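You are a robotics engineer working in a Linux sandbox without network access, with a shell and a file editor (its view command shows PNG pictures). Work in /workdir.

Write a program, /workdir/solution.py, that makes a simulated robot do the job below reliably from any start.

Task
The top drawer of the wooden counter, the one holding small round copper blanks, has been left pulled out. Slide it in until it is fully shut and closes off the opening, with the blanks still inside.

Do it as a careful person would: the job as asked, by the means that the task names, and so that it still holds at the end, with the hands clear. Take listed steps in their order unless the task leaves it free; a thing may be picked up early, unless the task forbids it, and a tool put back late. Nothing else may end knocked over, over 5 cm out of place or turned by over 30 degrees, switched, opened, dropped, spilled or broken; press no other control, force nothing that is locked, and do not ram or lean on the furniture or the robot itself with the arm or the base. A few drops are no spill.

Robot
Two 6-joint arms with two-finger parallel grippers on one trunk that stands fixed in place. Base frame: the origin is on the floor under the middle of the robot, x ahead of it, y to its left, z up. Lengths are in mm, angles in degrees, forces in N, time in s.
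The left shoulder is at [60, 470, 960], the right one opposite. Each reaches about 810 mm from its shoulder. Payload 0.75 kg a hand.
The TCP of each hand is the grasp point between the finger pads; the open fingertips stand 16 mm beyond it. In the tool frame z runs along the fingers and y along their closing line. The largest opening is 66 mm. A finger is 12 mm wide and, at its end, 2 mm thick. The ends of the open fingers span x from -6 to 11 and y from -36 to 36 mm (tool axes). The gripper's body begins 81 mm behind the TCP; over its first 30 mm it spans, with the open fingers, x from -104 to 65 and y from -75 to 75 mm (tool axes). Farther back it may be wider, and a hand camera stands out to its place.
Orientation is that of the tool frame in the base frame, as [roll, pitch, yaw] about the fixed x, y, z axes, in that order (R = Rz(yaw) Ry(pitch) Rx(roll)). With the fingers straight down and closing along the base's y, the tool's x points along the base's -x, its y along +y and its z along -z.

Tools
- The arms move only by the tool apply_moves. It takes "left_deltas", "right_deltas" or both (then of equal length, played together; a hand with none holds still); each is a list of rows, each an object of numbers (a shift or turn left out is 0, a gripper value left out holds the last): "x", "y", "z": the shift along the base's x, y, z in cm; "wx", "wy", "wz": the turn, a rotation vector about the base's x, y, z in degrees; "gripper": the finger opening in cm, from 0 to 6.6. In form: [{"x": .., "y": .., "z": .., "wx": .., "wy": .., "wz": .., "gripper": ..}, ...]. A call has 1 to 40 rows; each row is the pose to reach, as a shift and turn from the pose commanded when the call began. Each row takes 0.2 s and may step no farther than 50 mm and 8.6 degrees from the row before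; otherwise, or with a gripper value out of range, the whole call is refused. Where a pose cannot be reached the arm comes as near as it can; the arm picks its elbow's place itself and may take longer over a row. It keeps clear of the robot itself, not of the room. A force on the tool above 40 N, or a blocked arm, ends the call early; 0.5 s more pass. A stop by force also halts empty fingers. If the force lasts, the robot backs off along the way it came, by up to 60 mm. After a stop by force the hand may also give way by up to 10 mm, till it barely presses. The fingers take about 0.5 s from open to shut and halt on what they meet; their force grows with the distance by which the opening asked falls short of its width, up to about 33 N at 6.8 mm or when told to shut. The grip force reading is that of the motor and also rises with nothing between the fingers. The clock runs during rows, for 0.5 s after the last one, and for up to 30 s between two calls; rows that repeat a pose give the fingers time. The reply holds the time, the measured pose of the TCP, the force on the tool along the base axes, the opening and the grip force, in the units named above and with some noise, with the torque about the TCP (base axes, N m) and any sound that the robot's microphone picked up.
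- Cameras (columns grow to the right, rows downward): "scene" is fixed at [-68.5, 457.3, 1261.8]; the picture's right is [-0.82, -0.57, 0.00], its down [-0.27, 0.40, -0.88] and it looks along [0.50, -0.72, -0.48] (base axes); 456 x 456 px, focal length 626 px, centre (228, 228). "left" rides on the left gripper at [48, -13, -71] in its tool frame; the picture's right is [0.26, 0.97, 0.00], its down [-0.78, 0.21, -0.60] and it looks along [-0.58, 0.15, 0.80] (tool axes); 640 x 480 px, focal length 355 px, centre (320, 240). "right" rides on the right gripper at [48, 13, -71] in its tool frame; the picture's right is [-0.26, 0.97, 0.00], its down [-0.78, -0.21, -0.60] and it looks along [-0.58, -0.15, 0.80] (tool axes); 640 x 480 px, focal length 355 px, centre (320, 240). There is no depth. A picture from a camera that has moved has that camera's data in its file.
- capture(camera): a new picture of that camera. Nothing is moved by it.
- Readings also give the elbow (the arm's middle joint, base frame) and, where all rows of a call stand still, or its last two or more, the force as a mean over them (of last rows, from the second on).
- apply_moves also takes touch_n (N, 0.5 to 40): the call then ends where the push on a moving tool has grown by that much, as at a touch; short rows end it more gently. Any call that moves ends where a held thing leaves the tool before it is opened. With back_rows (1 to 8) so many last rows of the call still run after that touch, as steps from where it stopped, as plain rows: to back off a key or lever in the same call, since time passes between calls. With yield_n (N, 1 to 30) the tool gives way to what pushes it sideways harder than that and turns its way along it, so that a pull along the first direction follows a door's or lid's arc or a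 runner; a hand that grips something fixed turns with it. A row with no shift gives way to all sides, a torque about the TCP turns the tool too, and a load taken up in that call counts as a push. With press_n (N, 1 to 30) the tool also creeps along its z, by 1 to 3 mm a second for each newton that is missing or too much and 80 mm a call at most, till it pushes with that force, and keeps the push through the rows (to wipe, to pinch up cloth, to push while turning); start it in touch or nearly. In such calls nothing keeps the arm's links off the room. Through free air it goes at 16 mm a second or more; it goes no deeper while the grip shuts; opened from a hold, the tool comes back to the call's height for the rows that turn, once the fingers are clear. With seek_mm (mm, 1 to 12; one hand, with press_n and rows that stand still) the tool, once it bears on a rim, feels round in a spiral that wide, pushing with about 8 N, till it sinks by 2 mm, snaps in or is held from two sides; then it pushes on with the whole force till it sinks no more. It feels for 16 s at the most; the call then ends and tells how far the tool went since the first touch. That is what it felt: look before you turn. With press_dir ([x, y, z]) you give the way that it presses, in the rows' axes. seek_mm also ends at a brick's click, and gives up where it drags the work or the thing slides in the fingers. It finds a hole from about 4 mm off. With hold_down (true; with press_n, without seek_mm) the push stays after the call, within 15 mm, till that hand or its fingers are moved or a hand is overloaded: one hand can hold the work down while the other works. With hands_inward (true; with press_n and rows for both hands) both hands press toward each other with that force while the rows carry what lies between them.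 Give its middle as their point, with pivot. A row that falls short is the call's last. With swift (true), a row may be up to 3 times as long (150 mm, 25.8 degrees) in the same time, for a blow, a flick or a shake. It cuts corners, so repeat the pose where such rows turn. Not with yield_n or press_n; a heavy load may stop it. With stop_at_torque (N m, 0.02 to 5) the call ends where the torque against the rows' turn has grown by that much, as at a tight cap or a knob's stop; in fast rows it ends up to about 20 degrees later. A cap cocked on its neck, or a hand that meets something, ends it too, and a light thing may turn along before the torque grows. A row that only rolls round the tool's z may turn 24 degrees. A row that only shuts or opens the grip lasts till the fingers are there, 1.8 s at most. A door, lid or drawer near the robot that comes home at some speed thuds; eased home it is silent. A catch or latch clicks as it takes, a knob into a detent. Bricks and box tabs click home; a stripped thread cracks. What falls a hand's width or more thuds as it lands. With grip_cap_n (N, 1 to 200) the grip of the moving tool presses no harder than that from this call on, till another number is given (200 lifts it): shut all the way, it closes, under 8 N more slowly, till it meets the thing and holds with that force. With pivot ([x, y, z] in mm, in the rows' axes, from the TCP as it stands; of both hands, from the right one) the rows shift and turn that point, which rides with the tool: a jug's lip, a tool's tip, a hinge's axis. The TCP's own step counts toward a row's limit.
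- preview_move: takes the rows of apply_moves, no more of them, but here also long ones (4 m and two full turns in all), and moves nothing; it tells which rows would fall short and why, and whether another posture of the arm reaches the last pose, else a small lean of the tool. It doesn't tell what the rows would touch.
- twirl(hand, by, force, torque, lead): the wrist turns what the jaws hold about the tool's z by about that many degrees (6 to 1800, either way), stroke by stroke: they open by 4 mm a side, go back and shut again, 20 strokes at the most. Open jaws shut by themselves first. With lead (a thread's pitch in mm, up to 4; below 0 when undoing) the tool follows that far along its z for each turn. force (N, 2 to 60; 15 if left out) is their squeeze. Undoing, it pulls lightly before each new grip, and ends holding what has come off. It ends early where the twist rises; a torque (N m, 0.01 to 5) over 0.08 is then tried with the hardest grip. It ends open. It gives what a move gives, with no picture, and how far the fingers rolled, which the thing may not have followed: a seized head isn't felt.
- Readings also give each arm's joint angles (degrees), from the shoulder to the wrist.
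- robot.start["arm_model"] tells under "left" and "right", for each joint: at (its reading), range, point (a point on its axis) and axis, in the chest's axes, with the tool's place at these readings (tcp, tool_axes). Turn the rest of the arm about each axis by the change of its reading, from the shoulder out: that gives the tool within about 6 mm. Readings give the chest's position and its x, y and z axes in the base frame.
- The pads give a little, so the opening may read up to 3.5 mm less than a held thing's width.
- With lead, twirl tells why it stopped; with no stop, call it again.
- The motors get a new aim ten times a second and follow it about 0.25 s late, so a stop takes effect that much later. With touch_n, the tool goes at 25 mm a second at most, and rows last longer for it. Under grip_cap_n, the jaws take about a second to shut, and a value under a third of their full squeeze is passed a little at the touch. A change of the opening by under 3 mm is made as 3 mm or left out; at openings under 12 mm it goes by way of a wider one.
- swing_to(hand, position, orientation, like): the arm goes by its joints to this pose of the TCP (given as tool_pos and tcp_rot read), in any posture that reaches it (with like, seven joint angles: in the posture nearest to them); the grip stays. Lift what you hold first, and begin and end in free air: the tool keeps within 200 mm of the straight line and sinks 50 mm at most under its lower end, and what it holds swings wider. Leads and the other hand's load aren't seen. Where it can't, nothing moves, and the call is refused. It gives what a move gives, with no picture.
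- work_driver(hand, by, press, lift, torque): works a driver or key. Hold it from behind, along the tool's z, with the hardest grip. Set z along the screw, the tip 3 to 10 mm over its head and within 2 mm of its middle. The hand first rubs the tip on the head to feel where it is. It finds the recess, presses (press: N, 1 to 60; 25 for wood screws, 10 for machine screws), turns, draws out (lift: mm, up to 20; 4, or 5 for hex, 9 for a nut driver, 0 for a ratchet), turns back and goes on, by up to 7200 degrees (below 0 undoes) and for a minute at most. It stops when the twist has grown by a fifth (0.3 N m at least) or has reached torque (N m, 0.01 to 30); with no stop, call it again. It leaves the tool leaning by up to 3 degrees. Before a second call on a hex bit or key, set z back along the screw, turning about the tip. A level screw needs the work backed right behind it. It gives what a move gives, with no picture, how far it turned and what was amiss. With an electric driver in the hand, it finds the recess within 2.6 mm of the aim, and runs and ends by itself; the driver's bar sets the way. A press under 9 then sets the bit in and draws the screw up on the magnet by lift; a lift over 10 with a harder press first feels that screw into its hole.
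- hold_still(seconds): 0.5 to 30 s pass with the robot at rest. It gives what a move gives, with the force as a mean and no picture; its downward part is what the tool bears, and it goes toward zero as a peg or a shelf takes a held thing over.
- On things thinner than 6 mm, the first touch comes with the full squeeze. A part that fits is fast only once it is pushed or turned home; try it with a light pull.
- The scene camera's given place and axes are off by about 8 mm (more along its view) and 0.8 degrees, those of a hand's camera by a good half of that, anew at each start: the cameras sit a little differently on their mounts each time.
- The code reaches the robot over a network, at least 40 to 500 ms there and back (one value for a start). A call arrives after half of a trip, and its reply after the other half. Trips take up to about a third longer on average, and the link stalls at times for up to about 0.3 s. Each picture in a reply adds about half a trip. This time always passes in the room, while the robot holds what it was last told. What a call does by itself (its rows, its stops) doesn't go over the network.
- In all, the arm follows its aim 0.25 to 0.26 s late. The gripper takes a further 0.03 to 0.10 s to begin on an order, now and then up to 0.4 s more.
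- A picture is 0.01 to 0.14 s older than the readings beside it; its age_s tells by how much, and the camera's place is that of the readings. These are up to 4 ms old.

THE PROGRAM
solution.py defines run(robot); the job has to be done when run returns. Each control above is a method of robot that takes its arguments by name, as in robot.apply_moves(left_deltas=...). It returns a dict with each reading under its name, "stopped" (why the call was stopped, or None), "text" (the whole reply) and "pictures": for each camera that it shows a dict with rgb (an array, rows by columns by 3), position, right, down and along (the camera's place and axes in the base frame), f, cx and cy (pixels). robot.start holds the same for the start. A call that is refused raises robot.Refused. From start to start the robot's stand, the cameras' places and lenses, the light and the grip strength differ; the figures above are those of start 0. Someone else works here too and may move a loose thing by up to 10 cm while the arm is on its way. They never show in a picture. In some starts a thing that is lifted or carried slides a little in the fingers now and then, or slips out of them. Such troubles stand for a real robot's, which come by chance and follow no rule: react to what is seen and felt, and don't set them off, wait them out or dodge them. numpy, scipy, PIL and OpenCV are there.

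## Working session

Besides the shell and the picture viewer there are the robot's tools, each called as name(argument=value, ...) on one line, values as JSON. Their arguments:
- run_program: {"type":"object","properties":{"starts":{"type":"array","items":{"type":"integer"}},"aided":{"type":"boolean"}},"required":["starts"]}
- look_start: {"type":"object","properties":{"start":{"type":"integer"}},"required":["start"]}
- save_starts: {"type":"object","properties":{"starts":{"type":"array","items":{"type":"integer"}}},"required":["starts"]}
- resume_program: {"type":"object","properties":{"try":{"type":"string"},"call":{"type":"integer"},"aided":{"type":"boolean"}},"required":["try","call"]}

Start 0 reads:
clock: 0.0
left_tool_pos: [337.6, 106.4, 990.1]
left_tcp_rot: [179.4, -0.5, 180.0]
left_force: [-0.9, 1.0, -0.3]
left_moment: [-0.02, -0.01, -0.04]
left_width: 66.0
left_finger_force: 0.1
left_joint angles: [52.6, 20.6, 0.0, 75.1, 0.1, 85.0, 52.5]
left_elbow: [158.1, 342.0, 1220.0]
right_tool_pos: [408.1, -193.4, 942.0]
right_tcp_rot: [-179.6, -0.5, -180.0]
right_force: [-0.9, -0.8, -0.8]
right_moment: [0.01, -0.03, 0.05]
right_width: 66.0
right_finger_force: 0.0
right_joint angles: [38.5, 19.9, 0.0, 85.6, 0.0, 75.2, 38.4]
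right_elbow: [184.1, -372.0, 1222.2]
chest position: [0.1, -0.1, 960.1]
chest axes: [[1.0, -0.0002, 0.0], [0.0002, 1.0, 0.0], [0.0, 0.0, 1.0]]
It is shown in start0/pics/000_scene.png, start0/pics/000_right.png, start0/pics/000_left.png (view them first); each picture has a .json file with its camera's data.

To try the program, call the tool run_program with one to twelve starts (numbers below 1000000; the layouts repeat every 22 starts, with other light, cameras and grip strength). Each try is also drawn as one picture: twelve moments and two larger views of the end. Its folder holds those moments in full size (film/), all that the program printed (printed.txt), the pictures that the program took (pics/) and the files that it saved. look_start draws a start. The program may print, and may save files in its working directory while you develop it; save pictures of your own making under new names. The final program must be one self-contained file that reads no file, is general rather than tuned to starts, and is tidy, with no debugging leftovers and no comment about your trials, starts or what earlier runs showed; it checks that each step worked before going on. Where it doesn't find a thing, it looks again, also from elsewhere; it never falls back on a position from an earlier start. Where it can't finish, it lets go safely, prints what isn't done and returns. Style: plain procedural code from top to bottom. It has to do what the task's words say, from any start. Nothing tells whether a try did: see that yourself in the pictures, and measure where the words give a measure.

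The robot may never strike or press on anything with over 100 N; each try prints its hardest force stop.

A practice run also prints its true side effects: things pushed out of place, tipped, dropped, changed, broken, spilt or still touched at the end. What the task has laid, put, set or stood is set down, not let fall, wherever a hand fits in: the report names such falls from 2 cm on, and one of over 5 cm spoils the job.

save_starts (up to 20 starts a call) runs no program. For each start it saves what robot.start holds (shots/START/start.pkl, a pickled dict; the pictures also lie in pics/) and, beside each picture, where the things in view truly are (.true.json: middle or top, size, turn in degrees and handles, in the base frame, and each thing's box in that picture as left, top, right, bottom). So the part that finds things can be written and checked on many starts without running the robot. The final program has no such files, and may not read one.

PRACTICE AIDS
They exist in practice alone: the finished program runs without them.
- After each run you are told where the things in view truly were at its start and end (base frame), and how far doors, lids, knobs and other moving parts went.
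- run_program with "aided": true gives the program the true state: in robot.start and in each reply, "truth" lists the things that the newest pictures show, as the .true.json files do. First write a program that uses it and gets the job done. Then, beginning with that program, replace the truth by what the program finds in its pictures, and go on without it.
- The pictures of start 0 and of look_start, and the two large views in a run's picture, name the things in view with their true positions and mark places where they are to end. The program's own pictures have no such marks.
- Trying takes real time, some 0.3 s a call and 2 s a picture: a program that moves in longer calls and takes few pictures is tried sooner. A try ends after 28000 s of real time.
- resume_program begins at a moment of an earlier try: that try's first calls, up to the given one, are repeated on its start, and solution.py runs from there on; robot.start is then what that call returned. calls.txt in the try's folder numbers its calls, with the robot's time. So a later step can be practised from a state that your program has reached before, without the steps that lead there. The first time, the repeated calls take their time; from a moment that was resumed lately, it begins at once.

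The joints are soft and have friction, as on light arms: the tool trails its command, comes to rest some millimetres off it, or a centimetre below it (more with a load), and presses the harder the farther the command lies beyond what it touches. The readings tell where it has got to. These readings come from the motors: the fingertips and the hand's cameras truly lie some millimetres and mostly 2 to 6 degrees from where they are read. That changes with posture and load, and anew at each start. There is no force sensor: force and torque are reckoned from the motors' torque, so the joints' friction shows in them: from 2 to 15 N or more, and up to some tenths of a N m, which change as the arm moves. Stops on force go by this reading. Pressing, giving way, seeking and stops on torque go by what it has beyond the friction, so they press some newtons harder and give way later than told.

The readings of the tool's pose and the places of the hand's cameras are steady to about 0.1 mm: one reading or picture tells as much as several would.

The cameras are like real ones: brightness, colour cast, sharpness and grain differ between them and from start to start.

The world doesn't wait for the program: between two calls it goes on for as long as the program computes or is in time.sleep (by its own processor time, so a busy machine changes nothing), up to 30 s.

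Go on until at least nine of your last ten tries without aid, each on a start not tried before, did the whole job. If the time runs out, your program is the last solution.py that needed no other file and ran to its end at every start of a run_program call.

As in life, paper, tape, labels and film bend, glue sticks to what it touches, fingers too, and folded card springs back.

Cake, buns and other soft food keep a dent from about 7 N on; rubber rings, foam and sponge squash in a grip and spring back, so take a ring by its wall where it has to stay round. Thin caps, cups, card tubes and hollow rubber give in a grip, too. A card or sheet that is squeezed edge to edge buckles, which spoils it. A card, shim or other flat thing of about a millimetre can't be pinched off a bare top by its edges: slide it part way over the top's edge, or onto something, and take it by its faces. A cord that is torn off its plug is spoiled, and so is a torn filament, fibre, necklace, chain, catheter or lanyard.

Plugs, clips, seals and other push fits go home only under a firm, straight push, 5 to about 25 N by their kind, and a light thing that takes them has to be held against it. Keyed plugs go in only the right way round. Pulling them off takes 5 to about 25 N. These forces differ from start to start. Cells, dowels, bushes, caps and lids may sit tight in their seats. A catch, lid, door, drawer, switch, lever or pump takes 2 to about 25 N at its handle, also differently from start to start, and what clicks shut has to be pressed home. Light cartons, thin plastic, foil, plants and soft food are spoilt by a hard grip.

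```bash
cd /workdir; ls -laR . | head -50; cat start0/pics/*.json; nproc; python3 --version
```

```text
.:
total 16
drwxr-xr-x  4 agent agent 4096 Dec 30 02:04 .
drwxr-xr-x 22 root  root  4096 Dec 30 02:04 ..
drwxr-xr-x  2 agent agent 4096 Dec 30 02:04 pics
drwxr-xr-x  3 agent agent 4096 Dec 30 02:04 start0

./pics:
total 8
drwxr-xr-x 2 agent agent 4096 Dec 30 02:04 .
drwxr-xr-x 4 agent agent 4096 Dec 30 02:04 ..

./start0:
total 12
drwxr-xr-x 3 agent agent 4096 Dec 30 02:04 .
drwxr-xr-x 4 agent agent 4096 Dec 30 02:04 ..
drwxr-xr-x 2 agent agent 4096 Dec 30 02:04 pics

./start0/pics:
total 1068
drwxr-xr-x 2 agent agent   4096 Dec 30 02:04 .
drwxr-xr-x 3 agent agent   4096 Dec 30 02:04 ..
-rw-r--r-- 1 agent agent    195 Jan  1  1970 000_left.json
-rw-r--r-- 1 agent agent 374251 Jan  1  1970 000_left.png
-rw-r--r-- 1 agent agent    198 Jan  1  1970 000_right.json
-rw-r--r-- 1 agent agent 347138 Jan  1  1970 000_right.png
-rw-r--r-- 1 agent agent    196 Jan  1  1970 000_scene.json
-rw-r--r-- 1 agent agent 347030 Jan  1  1970 000_scene.png
{"position": [289.6, 93.5, 1061.2], "right": [-0.2561, 0.9666, 0.0119], "down": [0.7813, 0.1997, 0.5914], "along": [0.5692, 0.1607, -0.8063], "f": 355.2, "cx": 320.0, "cy": 240.0, "age_s": 0.025}{"position": [360.6, -180.2, 1013.9], "right": [0.2551, 0.9669, -0.0097], "down": [0.7825, -0.2005, 0.5895], "along": [0.568, -0.1579, -0.8077], "f": 355.2, "cx": 320.0, "cy": 240.0, "age_s": 0.029}{"position": [-68.5, 457.3, 1261.8], "right": [-0.8239, -0.5667, 0.0], "down": [-0.2742, 0.3986, -0.8752], "along": [0.496, -0.7211, -0.4838], "f": 626.4, "cx": 228.0, "cy": 228.0, "age_s": 0.074}2
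Python 3.13.15
```

View /workdir/start0/pics/000_scene.png

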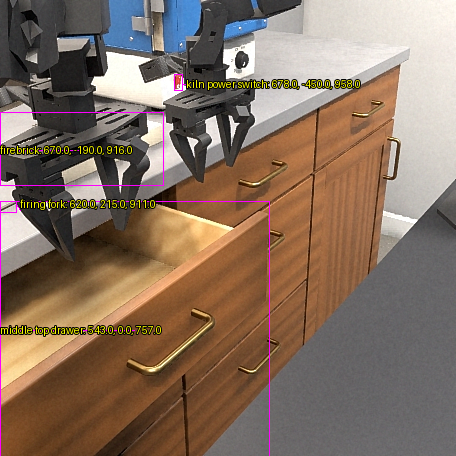

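View /workdir/start0/pics/000_right.png

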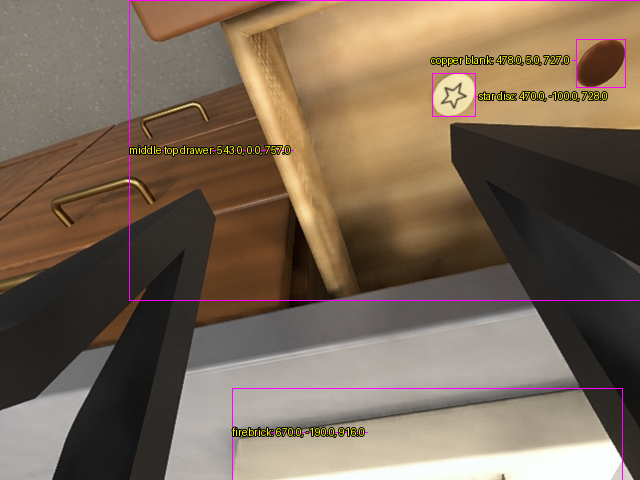

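View /workdir/start0/pics/000_left.png

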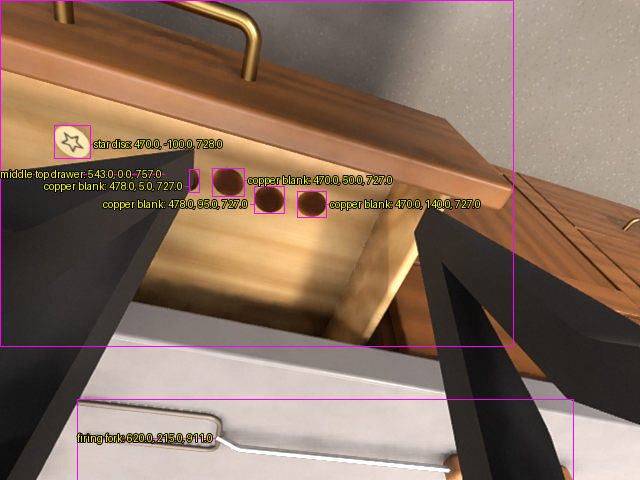

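save_starts(starts=[0,1,2,3,4,5,6,7,8,9,10,11,12,13,14,15,16,17,18,19])

```text
shots/0: start.pkl, pics/000_scene.true.json, pics/000_right.true.json, pics/000_left.true.json
shots/1: start.pkl, pics/000_scene.true.json, pics/000_right.true.json, pics/000_left.true.json
shots/2: start.pkl, pics/000_scene.true.json, pics/000_right.true.json, pics/000_left.true.json
shots/3: start.pkl, pics/000_scene.true.json, pics/000_right.true.json, pics/000_left.true.json
shots/4: start.pkl, pics/000_scene.true.json, pics/000_right.true.json, pics/000_left.true.json
shots/5: start.pkl, pics/000_scene.true.json, pics/000_right.true.json, pics/000_left.true.json
shots/6: start.pkl, pics/000_scene.true.json, pics/000_right.true.json, pics/000_left.true.json
shots/7: start.pkl, pics/000_scene.true.json, pics/000_right.true.json, pics/000_left.true.json
shots/8: start.pkl, pics/000_scene.true.json, pics/000_right.true.json, pics/000_left.true.json
shots/9: start.pkl, pics/000_scene.true.json, pics/000_right.true.json, pics/000_left.true.json
shots/10: start.pkl, pics/000_scene.true.json, pics/000_right.true.json, pics/000_left.true.json
shots/11: start.pkl, pics/000_scene.true.json, pics/000_right.true.json, pics/000_left.true.json
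shots/12: start.pkl, pics/000_scene.true.json, pics/000_right.true.json, pics/000_left.true.json
shots/13: start.pkl, pics/000_scene.true.json, pics/000_right.true.json, pics/000_left.true.json
shots/14: start.pkl, pics/000_scene.true.json, pics/000_right.true.json, pics/000_left.true.json
shots/15: start.pkl, pics/000_scene.true.json, pics/000_right.true.json, pics/000_left.true.json
shots/16: start.pkl, pics/000_scene.true.json, pics/000_right.true.json, pics/000_left.true.json
shots/17: start.pkl, pics/000_scene.true.json, pics/000_right.true.json, pics/000_left.true.json
shots/18: start.pkl, pics/000_scene.true.json, pics/000_right.true.json, pics/000_left.true.json
shots/19: start.pkl, pics/000_scene.true.json, pics/000_right.true.json, pics/000_left.true.json
```

```bash
cd /workdir; ls; ls shots/0 shots/0/pics; cat shots/0/pics/*scene.true.json
```

```text
pics
shots
start0
shots/0:
pics
start.pkl

shots/0/pics:
000_left.json
000_left.png
000_left.true.json
000_right.json
000_right.png
000_right.true.json
000_scene.json
000_scene.png
000_scene.true.json
{"time_s": 0.0, "things": [{"name": "middle top drawer", "centre": [543.0, 0.0, 757.0], "handles": [[316.0, 0.0, 793.0]], "moves": "slides", "axis": [-1.0, 0.0, 0.0], "now": 180.0, "shut_open": [0.0, 400.0], "box": [0, 201, 269, 456]}, {"name": "star disc", "centre": [470.0, -100.0, 728.0], "size": [32.0, 32.0, 2.0], "yaw": -90.0, "tilt": 0, "foot_top_z": [727.0, 729.0]}, {"name": "firebrick", "centre": [670.0, -190.0, 916.0], "size": [230.0, 150.0, 32.0], "yaw": -90.0, "tilt": 0, "foot_top_z": [900.0, 932.0], "box": [0, 112, 163, 185]}, {"name": "copper blank", "centre": [470.0, 140.0, 727.0], "size": [32.0, 32.0, 1.0], "yaw": -90.0, "tilt": 0, "foot_top_z": [727.0, 728.0]}, {"name": "copper blank", "centre": [478.0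, 5.0, 727.0], "size": [32.0, 32.0, 1.0], "yaw": -90.0, "tilt": 0, "foot_top_z": [727.0, 728.0]}, {"name": "copper blank", "centre": [478.0, 95.0, 727.0], "size": [32.0, 32.0, 1.0], "yaw": -90.0, "tilt": 0, "foot_top_z": [727.0, 728.0]}, {"name": "copper blank", "centre": [470.0, 50.0, 727.0], "size": [32.0, 32.0, 1.0], "yaw": -90.0, "tilt": 0, "foot_top_z": [727.0, 728.0]}, {"name": "kiln power switch", "centre": [678.0, -450.0, 958.0], "moves": "turns", "axis": [0.0, 1.0, 0.0], "pivot": [680.0, -450.0, 958.0], "now": -0.0, "shut_open": [0.0, 24.0], "box": [174, 74, 182, 90]}, {"name": "firing fork", "centre": [620.0, 215.0, 911.0], "size": [470.0, 67.0, 25.0], "yaw": -86.0, "tilt": 0, "foot_top_z": [899.0, 924.0], "box": [0, 201, 16, 212]}]}
```

save_starts(starts=[20,21,22,23,24,25,26,27,28,29,30,31,32,33,34,35,36,37,38,39])

```text
shots/20: start.pkl, pics/000_scene.true.json, pics/000_right.true.json, pics/000_left.true.json
shots/21: start.pkl, pics/000_scene.true.json, pics/000_right.true.json, pics/000_left.true.json
shots/22: start.pkl, pics/000_scene.true.json, pics/000_right.true.json, pics/000_left.true.json
shots/23: start.pkl, pics/000_scene.true.json, pics/000_right.true.json, pics/000_left.true.json
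shots/24: start.pkl, pics/000_scene.true.json, pics/000_right.true.json, pics/000_left.true.json
shots/25: start.pkl, pics/000_scene.true.json, pics/000_right.true.json, pics/000_left.true.json
shots/26: start.pkl, pics/000_scene.true.json, pics/000_right.true.json, pics/000_left.true.json
shots/27: start.pkl, pics/000_scene.true.json, pics/000_right.true.json, pics/000_left.true.json
shots/28: start.pkl, pics/000_scene.true.json, pics/000_right.true.json, pics/000_left.true.json
shots/29: start.pkl, pics/000_scene.true.json, pics/000_right.true.json, pics/000_left.true.json
shots/30: start.pkl, pics/000_scene.true.json, pics/000_right.true.json, pics/000_left.true.json
shots/31: start.pkl, pics/000_scene.true.json, pics/000_right.true.json, pics/000_left.true.json
shots/32: start.pkl, pics/000_scene.true.json, pics/000_right.true.json, pics/000_left.true.json
shots/33: start.pkl, pics/000_scene.true.json, pics/000_right.true.json, pics/000_left.true.json
shots/34: start.pkl, pics/000_scene.true.json, pics/000_right.true.json, pics/000_left.true.json
shots/35: start.pkl, pics/000_scene.true.json, pics/000_right.true.json, pics/000_left.true.json
shots/36: start.pkl, pics/000_scene.true.json, pics/000_right.true.json, pics/000_left.true.json
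shots/37: start.pkl, pics/000_scene.true.json, pics/000_right.true.json, pics/000_left.true.json
shots/38: start.pkl, pics/000_scene.true.json, pics/000_right.true.json, pics/000_left.true.json
shots/39: start.pkl, pics/000_scene.true.json, pics/000_right.true.json, pics/000_left.true.json
```

```bash
cd /workdir; cat > info.py <<'E'
import pickle, json, sys, numpy as np, glob, os
np.set_printoptions(precision=1, suppress=True, linewidth=200)
s=pickle.load(open('shots/0/start.pkl','rb'))
for k,v in s.items():
    if k=='pictures':
        for c,p in v.items(): print(c,{a:(b if a!='rgb' else b.shape) for a,b in p.items()})
    else: print(k,repr(v))
for i in range(40):
    if not os.path.exists(f'shots/{i}'): continue
    s=pickle.load(open(f'shots/{i}/start.pkl','rb'))
    T={}
    for c in ['scene','left','right']:
        for t in json.load(open(f'shots/{i}/pics/000_{c}.true.json'))['things']:
            T[(t['name'],tuple(t['centre']))]=t
    d=[t for t in T.values() if 'drawer' in t['name']]
    print(i,[(t['name'],t['centre'],t['handles'],t['axis'],t['now']) for t in d], s['left_tool_pos'], s['right_tool_pos'], s['pictures']['scene']['position'], s['pictures']['scene']['along'])
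E
python3 info.py
```

```text
stopped None
text 'clock: 0.0\nleft_tool_pos: [337.6, 106.4, 990.1]\nleft_tcp_rot: [179.4, -0.5, 180.0]\nleft_force: [-0.9, 1.0, -0.3]\nleft_moment: [-0.02, -0.01, -0.04]\nleft_width: 66.0\nleft_finger_force: 0.1\nleft_joint angles: [52.6, 20.6, 0.0, 75.1, 0.1, 85.0, 52.5]\nleft_elbow: [158.1, 342.0, 1220.0]\nright_tool_pos: [408.1, -193.4, 942.0]\nright_tcp_rot: [-179.6, -0.5, -180.0]\nright_force: [-0.9, -0.8, -0.8]\nright_moment: [0.01, -0.03, 0.05]\nright_width: 66.0\nright_finger_force: 0.0\nright_joint angles: [38.5, 19.9, 0.0, 85.6, 0.0, 75.2, 38.4]\nright_elbow: [184.1, -372.0, 1222.2]\nchest position: [0.1, -0.1, 960.1]\nchest axes: [[1.0, -0.0002, 0.0], [0.0002, 1.0, 0.0], [0.0, 0.0, 1.0]]'
clock 0.0
left_tool_pos [337.6, 106.4, 990.1]
left_tcp_rot [179.4, -0.5, 180.0]
left_force [-0.9, 1.0, -0.3]
left_moment [-0.02, -0.01, -0.04]
left_width 66.0
left_finger_force 0.1
left_joint angles [52.6, 20.6, 0.0, 75.1, 0.1, 85.0, 52.5]
left_elbow [158.1, 342.0, 1220.0]
right_tool_pos [408.1, -193.4, 942.0]
right_tcp_rot [-179.6, -0.5, -180.0]
right_force [-0.9, -0.8, -0.8]
right_moment [0.01, -0.03, 0.05]
right_width 66.0
right_finger_force 0.0
right_joint angles [38.5, 19.9, 0.0, 85.6, 0.0, 75.2, 38.4]
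right_elbow [184.1, -372.0, 1222.2]
chest position [0.1, -0.1, 960.1]
chest axes [[1.0, -0.0002, 0.0], [0.0002, 1.0, 0.0], [0.0, 0.0, 1.0]]
scene {'position': array([ -68.5,  457.3, 1261.8]), 'right': array([-0.8, -0.6,  0. ]), 'down': array([-0.3,  0.4, -0.9]), 'along': array([ 0.5, -0.7, -0.5]), 'f': 626.4, 'cx': 228.0, 'cy': 228.0, 'age_s': 0.074, 'rgb': (456, 456, 3)}
right {'position': array([ 360.6, -180.2, 1013.9]), 'right': array([ 0.3,  1. , -0. ]), 'down': array([ 0.8, -0.2,  0.6]), 'along': array([ 0.6, -0.2, -0.8]), 'f': 355.2, 'cx': 320.0, 'cy': 240.0, 'age_s': 0.029, 'rgb': (480, 640, 3)}
left {'position': array([ 289.6,   93.5, 1061.2]), 'right': array([-0.3,  1. ,  0. ]), 'down': array([0.8, 0.2, 0.6]), 'along': array([ 0.6,  0.2, -0.8]), 'f': 355.2, 'cx': 320.0, 'cy': 240.0, 'age_s': 0.025, 'rgb': (480, 640, 3)}
arm_model {'left': {'at': [52.61, 20.61, 0.0, 75.12, 0.06, 85.02, 52.52], 'range': [[-175.0, 175.0], [-104.0, 70.0], [0.0, 0.0], [2.0, 178.0], [-175.0, 175.0], [-105.0, 126.0], [-175.0, 175.0]], 'point': [[60.0, 470.0, -48.0], [60.0, 470.0, 0.0], [60.0, 470.0, 0.0], [158.0, 341.8, 259.8], [278.8, 183.7, 239.9], [339.3, 104.7, 229.9], [338.4, 105.7, 125.1]], 'axis': [[0.0, 0.0, -1.0], [0.7945, 0.6073, 0.0], [0.0, 0.0, 0.0], [0.7945, 0.6073, 0.0], [-0.6043, 0.7905, 0.0999], [0.7944, 0.6074, -0.001], [0.0088, -0.0098, 0.9999]], 'slides': [False, False, False, False, False, False, False], 'tcp': [337.6, 106.6, 30.1], 'tool_axes': [[-1.0, 0.0005, 0.008], [0.0006, 1.0, 0.0098], [-0.008, 0.0098, -0.9999]]}, 'right': {'at': [38.48, 19.89, 0.0, 85.57, 0.05, 75.25, 38.41], 'range': [[-175.0, 175.0], [-104.0, 70.0], [0.0, 0.0], [2.0, 178.0], [-175.0, 175.0], [-105.0, 126.0], [-175.0, 175.0]], 'point': [[60.0, -470.0, -48.1], [60.0, -470.0, 0.0], [60.0, -470.0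, 0.0], [183.7, -371.6, 261.8], [334.6, -251.7, 208.5], [410.1, -191.7, 181.9], [409.0, -192.4, 77.1]], 'axis': [[0.0, 0.0, 1.0], [-0.6223, 0.7828, 0.0], [0.0, 0.0, 0.0], [-0.6223, 0.7828, 0.0], [0.7545, 0.5998, -0.2666], [-0.6221, 0.7829, 0.0008], [-0.0102, -0.007, -0.9999]], 'slides': [False, False, False, False, False, False, False], 'tcp': [408.1, -193.1, -17.9], 'tool_axes': [[-1.0, -0.0003, 0.0094], [-0.0003, 1.0, -0.007], [-0.0094, -0.007, -0.9999]]}}
0 [('middle top drawer', [543.0, 0.0, 757.0], [[316.0, 0.0, 793.0]], [-1.0, 0.0, 0.0], 180.0)] [337.6, 106.4, 990.1] [408.1, -193.4, 942.0] [ -68.5  457.3 1261.8] [ 0.5 -0.7 -0.5]
1 [('middle top drawer', [493.0, -50.0, 757.0], [[266.0, -50.0, 793.0]], [-1.0, 0.0, 0.0], 180.0)] [347.2, 70.0, 984.7] [373.1, -189.0, 971.2] [ -89.1  408.1 1318.5] [ 0.5 -0.7 -0.5]
2 [('middle top drawer', [493.0, 0.0, 757.0], [[266.0, 0.0, 793.0]], [-1.0, 0.0, 0.0], 180.0)] [325.0, 141.9, 1014.0] [392.3, -143.7, 939.5] [ -52.5  399.8 1410.3] [ 0.4 -0.6 -0.6]
3 [('middle top drawer', [543.0, 0.0, 757.0], [[316.0, 0.0, 793.0]], [-1.0, 0.0, 0.0], 180.0)] [367.6, 199.7, 952.6] [373.7, -188.5, 1024.7] [ -39.   470.1 1326.6] [ 0.4 -0.7 -0.5]
4 [('middle top drawer', [493.0, -50.0, 757.0], [[266.0, -50.0, 793.0]], [-1.0, 0.0, 0.0], 180.0)] [346.7, 73.3, 1017.0] [375.4, -184.6, 1011.0] [ -42.2  387.7 1379.9] [ 0.4 -0.7 -0.6]
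5 [('middle top drawer', [493.0, 0.0, 757.0], [[266.0, 0.0, 793.0]], [-1.0, 0.0, 0.0], 180.0)] [375.9, 183.9, 986.8] [396.6, -131.2, 918.5] [-143.5  420.5 1350.7] [ 0.6 -0.6 -0.5]
6 [('middle top drawer', [543.0, 0.0, 757.0], [[316.0, 0.0, 793.0]], [-1.0, 0.0, 0.0], 180.0)] [330.2, 128.3, 1026.3] [384.8, -162.5, 949.8] [ -90.4  461.3 1261.6] [ 0.5 -0.7 -0.5]
7 [('middle top drawer', [493.0, -50.0, 757.0], [[266.0, -50.0, 793.0]], [-1.0, 0.0, 0.0], 180.0)] [331.4, 125.2, 1007.3] [428.3, -233.7, 999.3] [ -51.7  402.5 1358.6] [ 0.4 -0.7 -0.6]
8 [('middle top drawer', [493.0, 0.0, 757.0], [[266.0, 0.0, 793.0]], [-1.0, 0.0, 0.0], 180.0)] [370.6, 194.4, 1024.7] [389.5, -151.1, 941.9] [ -97.   524.3 1274.8] [ 0.5 -0.7 -0.5]
9 [('middle top drawer', [543.0, 0.0, 757.0], [[316.0, 0.0, 793.0]], [-1.0, 0.0, 0.0], 180.0)] [378.9, 177.8, 956.4] [387.3, -155.9, 922.1] [ -44.8  340.7 1433.5] [ 0.5 -0.5 -0.7]
10 [('middle top drawer', [493.0, -50.0, 757.0], [[266.0, -50.0, 793.0]], [-1.0, 0.0, 0.0], 180.0)] [393.6, 141.1, 948.0] [375.1, -185.0, 989.5] [ -94.1 -426.3 1382.2] [ 0.5  0.6 -0.6]
11 [('middle top drawer', [493.0, 0.0, 757.0], [[266.0, 0.0, 793.0]], [-1.0, 0.0, 0.0], 180.0)] [336.8, 108.9, 984.6] [388.8, -153.6, 972.5] [ -78.5 -335.7 1452.8] [ 0.5  0.5 -0.7]
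12 [('middle top drawer', [543.0, 0.0, 757.0], [[316.0, 0.0, 793.0]], [-1.0, 0.0, 0.0], 180.0)] [376.3, 182.8, 979.8] [378.8, -176.9, 993.1] [ -71.8  424.  1340.9] [ 0.5 -0.6 -0.5]
13 [('middle top drawer', [493.0, -50.0, 757.0], [[266.0, -50.0, 793.0]], [-1.0, 0.0, 0.0], 180.0)] [411.2, 73.3, 935.9] [394.6, -219.0, 933.5] [ -97.2 -440.5 1408.9] [ 0.5  0.6 -0.6]
14 [('middle top drawer', [493.0, 0.0, 757.0], [[266.0, 0.0, 793.0]], [-1.0, 0.0, 0.0], 180.0)] [326.4, 136.6, 1011.7] [391.0, -146.7, 923.2] [ 199.1  615.2 1264.7] [ 0.  -0.9 -0.5]
15 [('middle top drawer', [543.0, 0.0, 757.0], [[316.0, 0.0, 793.0]], [-1.0, 0.0, 0.0], 180.0), ('right top drawer', [723.0, -500.0, 757.0], [[496.0, -500.0, 793.0]], [-1.0, 0.0, 0.0], 0.0)] [390.5, 149.4, 930.0] [460.7, -254.5, 933.6] [ -44.1 -547.6 1301.5] [ 0.4  0.8 -0.5]
16 [('middle top drawer', [493.0, -50.0, 757.0], [[266.0, -50.0, 793.0]], [-1.0, 0.0, 0.0], 180.0)] [332.2, 123.0, 992.7] [360.1, -213.0, 1011.4] [-201.6 -391.6 1330.1] [ 0.7  0.5 -0.5]
17 [('middle top drawer', [493.0, 0.0, 757.0], [[266.0, 0.0, 793.0]], [-1.0, 0.0, 0.0], 180.0)] [325.1, 141.1, 1011.9] [337.2, -107.4, 1000.2] [ -73.9  500.9 1322.4] [ 0.4 -0.7 -0.5]
18 [('middle top drawer', [493.0, 0.0, 757.0], [[266.0, 0.0, 793.0]], [-1.0, 0.0, 0.0], 180.0)] [387.3, 156.8, 932.6] [390.4, -147.9, 931.6] [-175.  -443.6 1259.9] [ 0.6  0.7 -0.4]
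19 [('middle top drawer', [493.0, 0.0, 757.0], [[266.0, 0.0, 793.0]], [-1.0, 0.0, 0.0], 180.0)] [333.8, 118.1, 997.9] [381.5, -169.4, 922.4] [-160.6  428.4 1271.6] [ 0.6 -0.7 -0.5]
20 [('middle top drawer', [493.0, 0.0, 757.0], [[266.0, 0.0, 793.0]], [-1.0, 0.0, 0.0], 180.0)] [323.7, 143.2, 1024.4] [319.6, -152.7, 1019.7] [-157.8  500.7 1745.2] [ 0.4 -0.5 -0.8]
21 [('middle top drawer', [493.0, 0.0, 757.0], [[266.0, 0.0, 793.0]], [-1.0, 0.0, 0.0], 180.0), ('right top drawer', [673.0, -500.0, 757.0], [[446.0, -500.0, 793.0]], [-1.0, 0.0, 0.0], 0.0)] [386.3, 158.0, 927.2] [445.5, -241.2, 949.2] [-390.  -642.2 1512.8] [ 0.6  0.6 -0.5]
22 [('middle top drawer', [543.0, 0.0, 757.0], [[316.0, 0.0, 793.0]], [-1.0, 0.0, 0.0], 180.0)] [384.3, 165.4, 982.0] [415.1, -195.7, 969.1] [ -81.6  354.3 1380.3] [ 0.6 -0.5 -0.6]
23 [('middle top drawer', [493.0, -50.0, 757.0], [[266.0, -50.0, 793.0]], [-1.0, 0.0, 0.0], 180.0)] [395.7, 133.9, 965.1] [418.7, -219.9, 985.7] [ 118.8 -654.2 1251.3] [ 0.2  0.9 -0.5]
24 [('middle top drawer', [493.0, 0.0, 757.0], [[266.0, 0.0, 793.0]], [-1.0, 0.0, 0.0], 180.0)] [366.6, 202.0, 960.4] [326.1, -137.3, 1000.2] [ -98.3 -362.1 1387.8] [ 0.5  0.6 -0.6]
25 [('middle top drawer', [543.0, 0.0, 757.0], [[316.0, 0.0, 793.0]], [-1.0, 0.0, 0.0], 180.0)] [409.6, 211.2, 970.2] [322.7, -146.6, 1012.6] [ -12.8 -343.6 1424.6] [ 0.4  0.6 -0.7]
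26 [('middle top drawer', [493.0, -50.0, 757.0], [[266.0, -50.0, 793.0]], [-1.0, 0.0, 0.0], 180.0)] [344.6, 82.1, 991.9] [372.9, -189.6, 1025.9] [-123.2 -398.  1400.8] [ 0.6  0.5 -0.6]
27 [('middle top drawer', [493.0, 0.0, 757.0], [[266.0, 0.0, 793.0]], [-1.0, 0.0, 0.0], 180.0)] [393.0, 143.0, 951.6] [387.2, -156.8, 940.2] [  23.4 -416.3 1442.5] [ 0.3  0.6 -0.7]
28 [('middle top drawer', [543.0, 0.0, 757.0], [[316.0, 0.0, 793.0]], [-1.0, 0.0, 0.0], 180.0)] [374.1, 186.4, 940.6] [326.9, -136.1, 1011.0] [ 368.2 -591.2 1265.9] [-0.1  0.8 -0.5]
29 [('middle top drawer', [493.0, -50.0, 757.0], [[266.0, -50.0, 793.0]], [-1.0, 0.0, 0.0], 180.0), ('right top drawer', [673.0, -550.0, 757.0], [[446.0, -550.0, 793.0]], [-1.0, 0.0, 0.0], 0.0)] [337.8, 106.5, 1017.4] [427.4, -215.9, 934.6] [-229.3  670.1 1513.5] [ 0.4 -0.7 -0.6]
30 [('middle top drawer', [493.0, 0.0, 757.0], [[266.0, 0.0, 793.0]], [-1.0, 0.0, 0.0], 180.0)] [324.7, 141.7, 1022.2] [386.5, -158.8, 944.0] [ -97.6 -456.4 1336. ] [ 0.5  0.7 -0.5]
31 [('middle top drawer', [543.0, 0.0, 757.0], [[316.0, 0.0, 793.0]], [-1.0, 0.0, 0.0], 180.0)] [332.9, 121.0, 988.8] [318.4, -154.8, 1025.0] [ 246.5 -449.1 1470.3] [ 0.1  0.6 -0.8]
32 [('middle top drawer', [493.0, -50.0, 757.0], [[266.0, -50.0, 793.0]], [-1.0, 0.0, 0.0], 180.0)] [348.3, 64.2, 997.1] [376.4, -182.2, 981.3] [-216.7 -473.1 1250.1] [ 0.7  0.6 -0.4]
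33 [('middle top drawer', [493.0, 0.0, 757.0], [[266.0, 0.0, 793.0]], [-1.0, 0.0, 0.0], 180.0)] [392.5, 143.1, 956.1] [329.6, -129.1, 996.0] [ 333.4 -602.7 1266.6] [-0.1  0.8 -0.5]
34 [('middle top drawer', [543.0, 0.0, 757.0], [[316.0, 0.0, 793.0]], [-1.0, 0.0, 0.0], 180.0)] [370.7, 194.1, 1018.5] [329.5, -129.4, 1014.1] [ -85.8 -369.1 1353.6] [ 0.6  0.6 -0.6]
35 [('middle top drawer', [493.0, -50.0, 757.0], [[266.0, -50.0, 793.0]], [-1.0, 0.0, 0.0], 180.0)] [347.8, 63.9, 968.7] [364.8, -203.5, 984.0] [ 317.4 -640.2 1336.4] [-0.1  0.8 -0.6]
36 [('middle top drawer', [493.0, 0.0, 757.0], [[266.0, 0.0, 793.0]], [-1.0, 0.0, 0.0], 180.0)] [321.9, 146.4, 1020.8] [390.4, -149.9, 956.9] [-146.8  484.1 1250.3] [ 0.5 -0.7 -0.4]
37 [('middle top drawer', [543.0, 0.0, 757.0], [[316.0, 0.0, 793.0]], [-1.0, 0.0, 0.0], 180.0)] [373.6, 188.6, 1009.9] [387.1, -157.2, 978.5] [ 348.5  592.6 1319.5] [-0.1 -0.8 -0.6]
38 [('middle top drawer', [493.0, -50.0, 757.0], [[266.0, -50.0, 793.0]], [-1.0, 0.0, 0.0], 180.0), ('right top drawer', [673.0, -550.0, 757.0], [[446.0, -550.0, 793.0]], [-1.0, 0.0, 0.0], 0.0)] [332.4, 122.4, 995.8] [397.7, -287.9, 996.9] [ -99.8 -505.8 1360.3] [ 0.5  0.7 -0.6]
39 [('middle top drawer', [493.0, 0.0, 757.0], [[266.0, 0.0, 793.0]], [-1.0, 0.0, 0.0], 180.0)] [380.1, 173.6, 948.0] [335.5, -112.3, 979.4] [-263.7 -595.7 1591.5] [ 0.5  0.6 -0.6]
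```

```bash
cd /workdir; cat > mont.py <<'E'
import pickle, numpy as np, cv2
for cam,(w,h),n,per in [('scene',(380,380),5,20),('left',(384,288),5,20),('right',(384,288),5,20)]:
    for b in range(2):
        ims=[]
        for i in range(b*per,(b+1)*per):
            s=pickle.load(open(f'shots/{i}/start.pkl','rb'))
            im=cv2.resize(s['pictures'][cam]['rgb'][:,:,::-1],(w,h),interpolation=cv2.INTER_AREA).copy()
            cv2.putText(im,str(i),(5,20),0,0.7,(0,255,0),2)
            ims.append(im)
        cv2.imwrite(f'm_{cam}{b}.png',np.vstack([np.hstack(ims[k:k+n]) for k in range(0,per,n)]))
E
python3 mont.py
```

```text
(no output)
```

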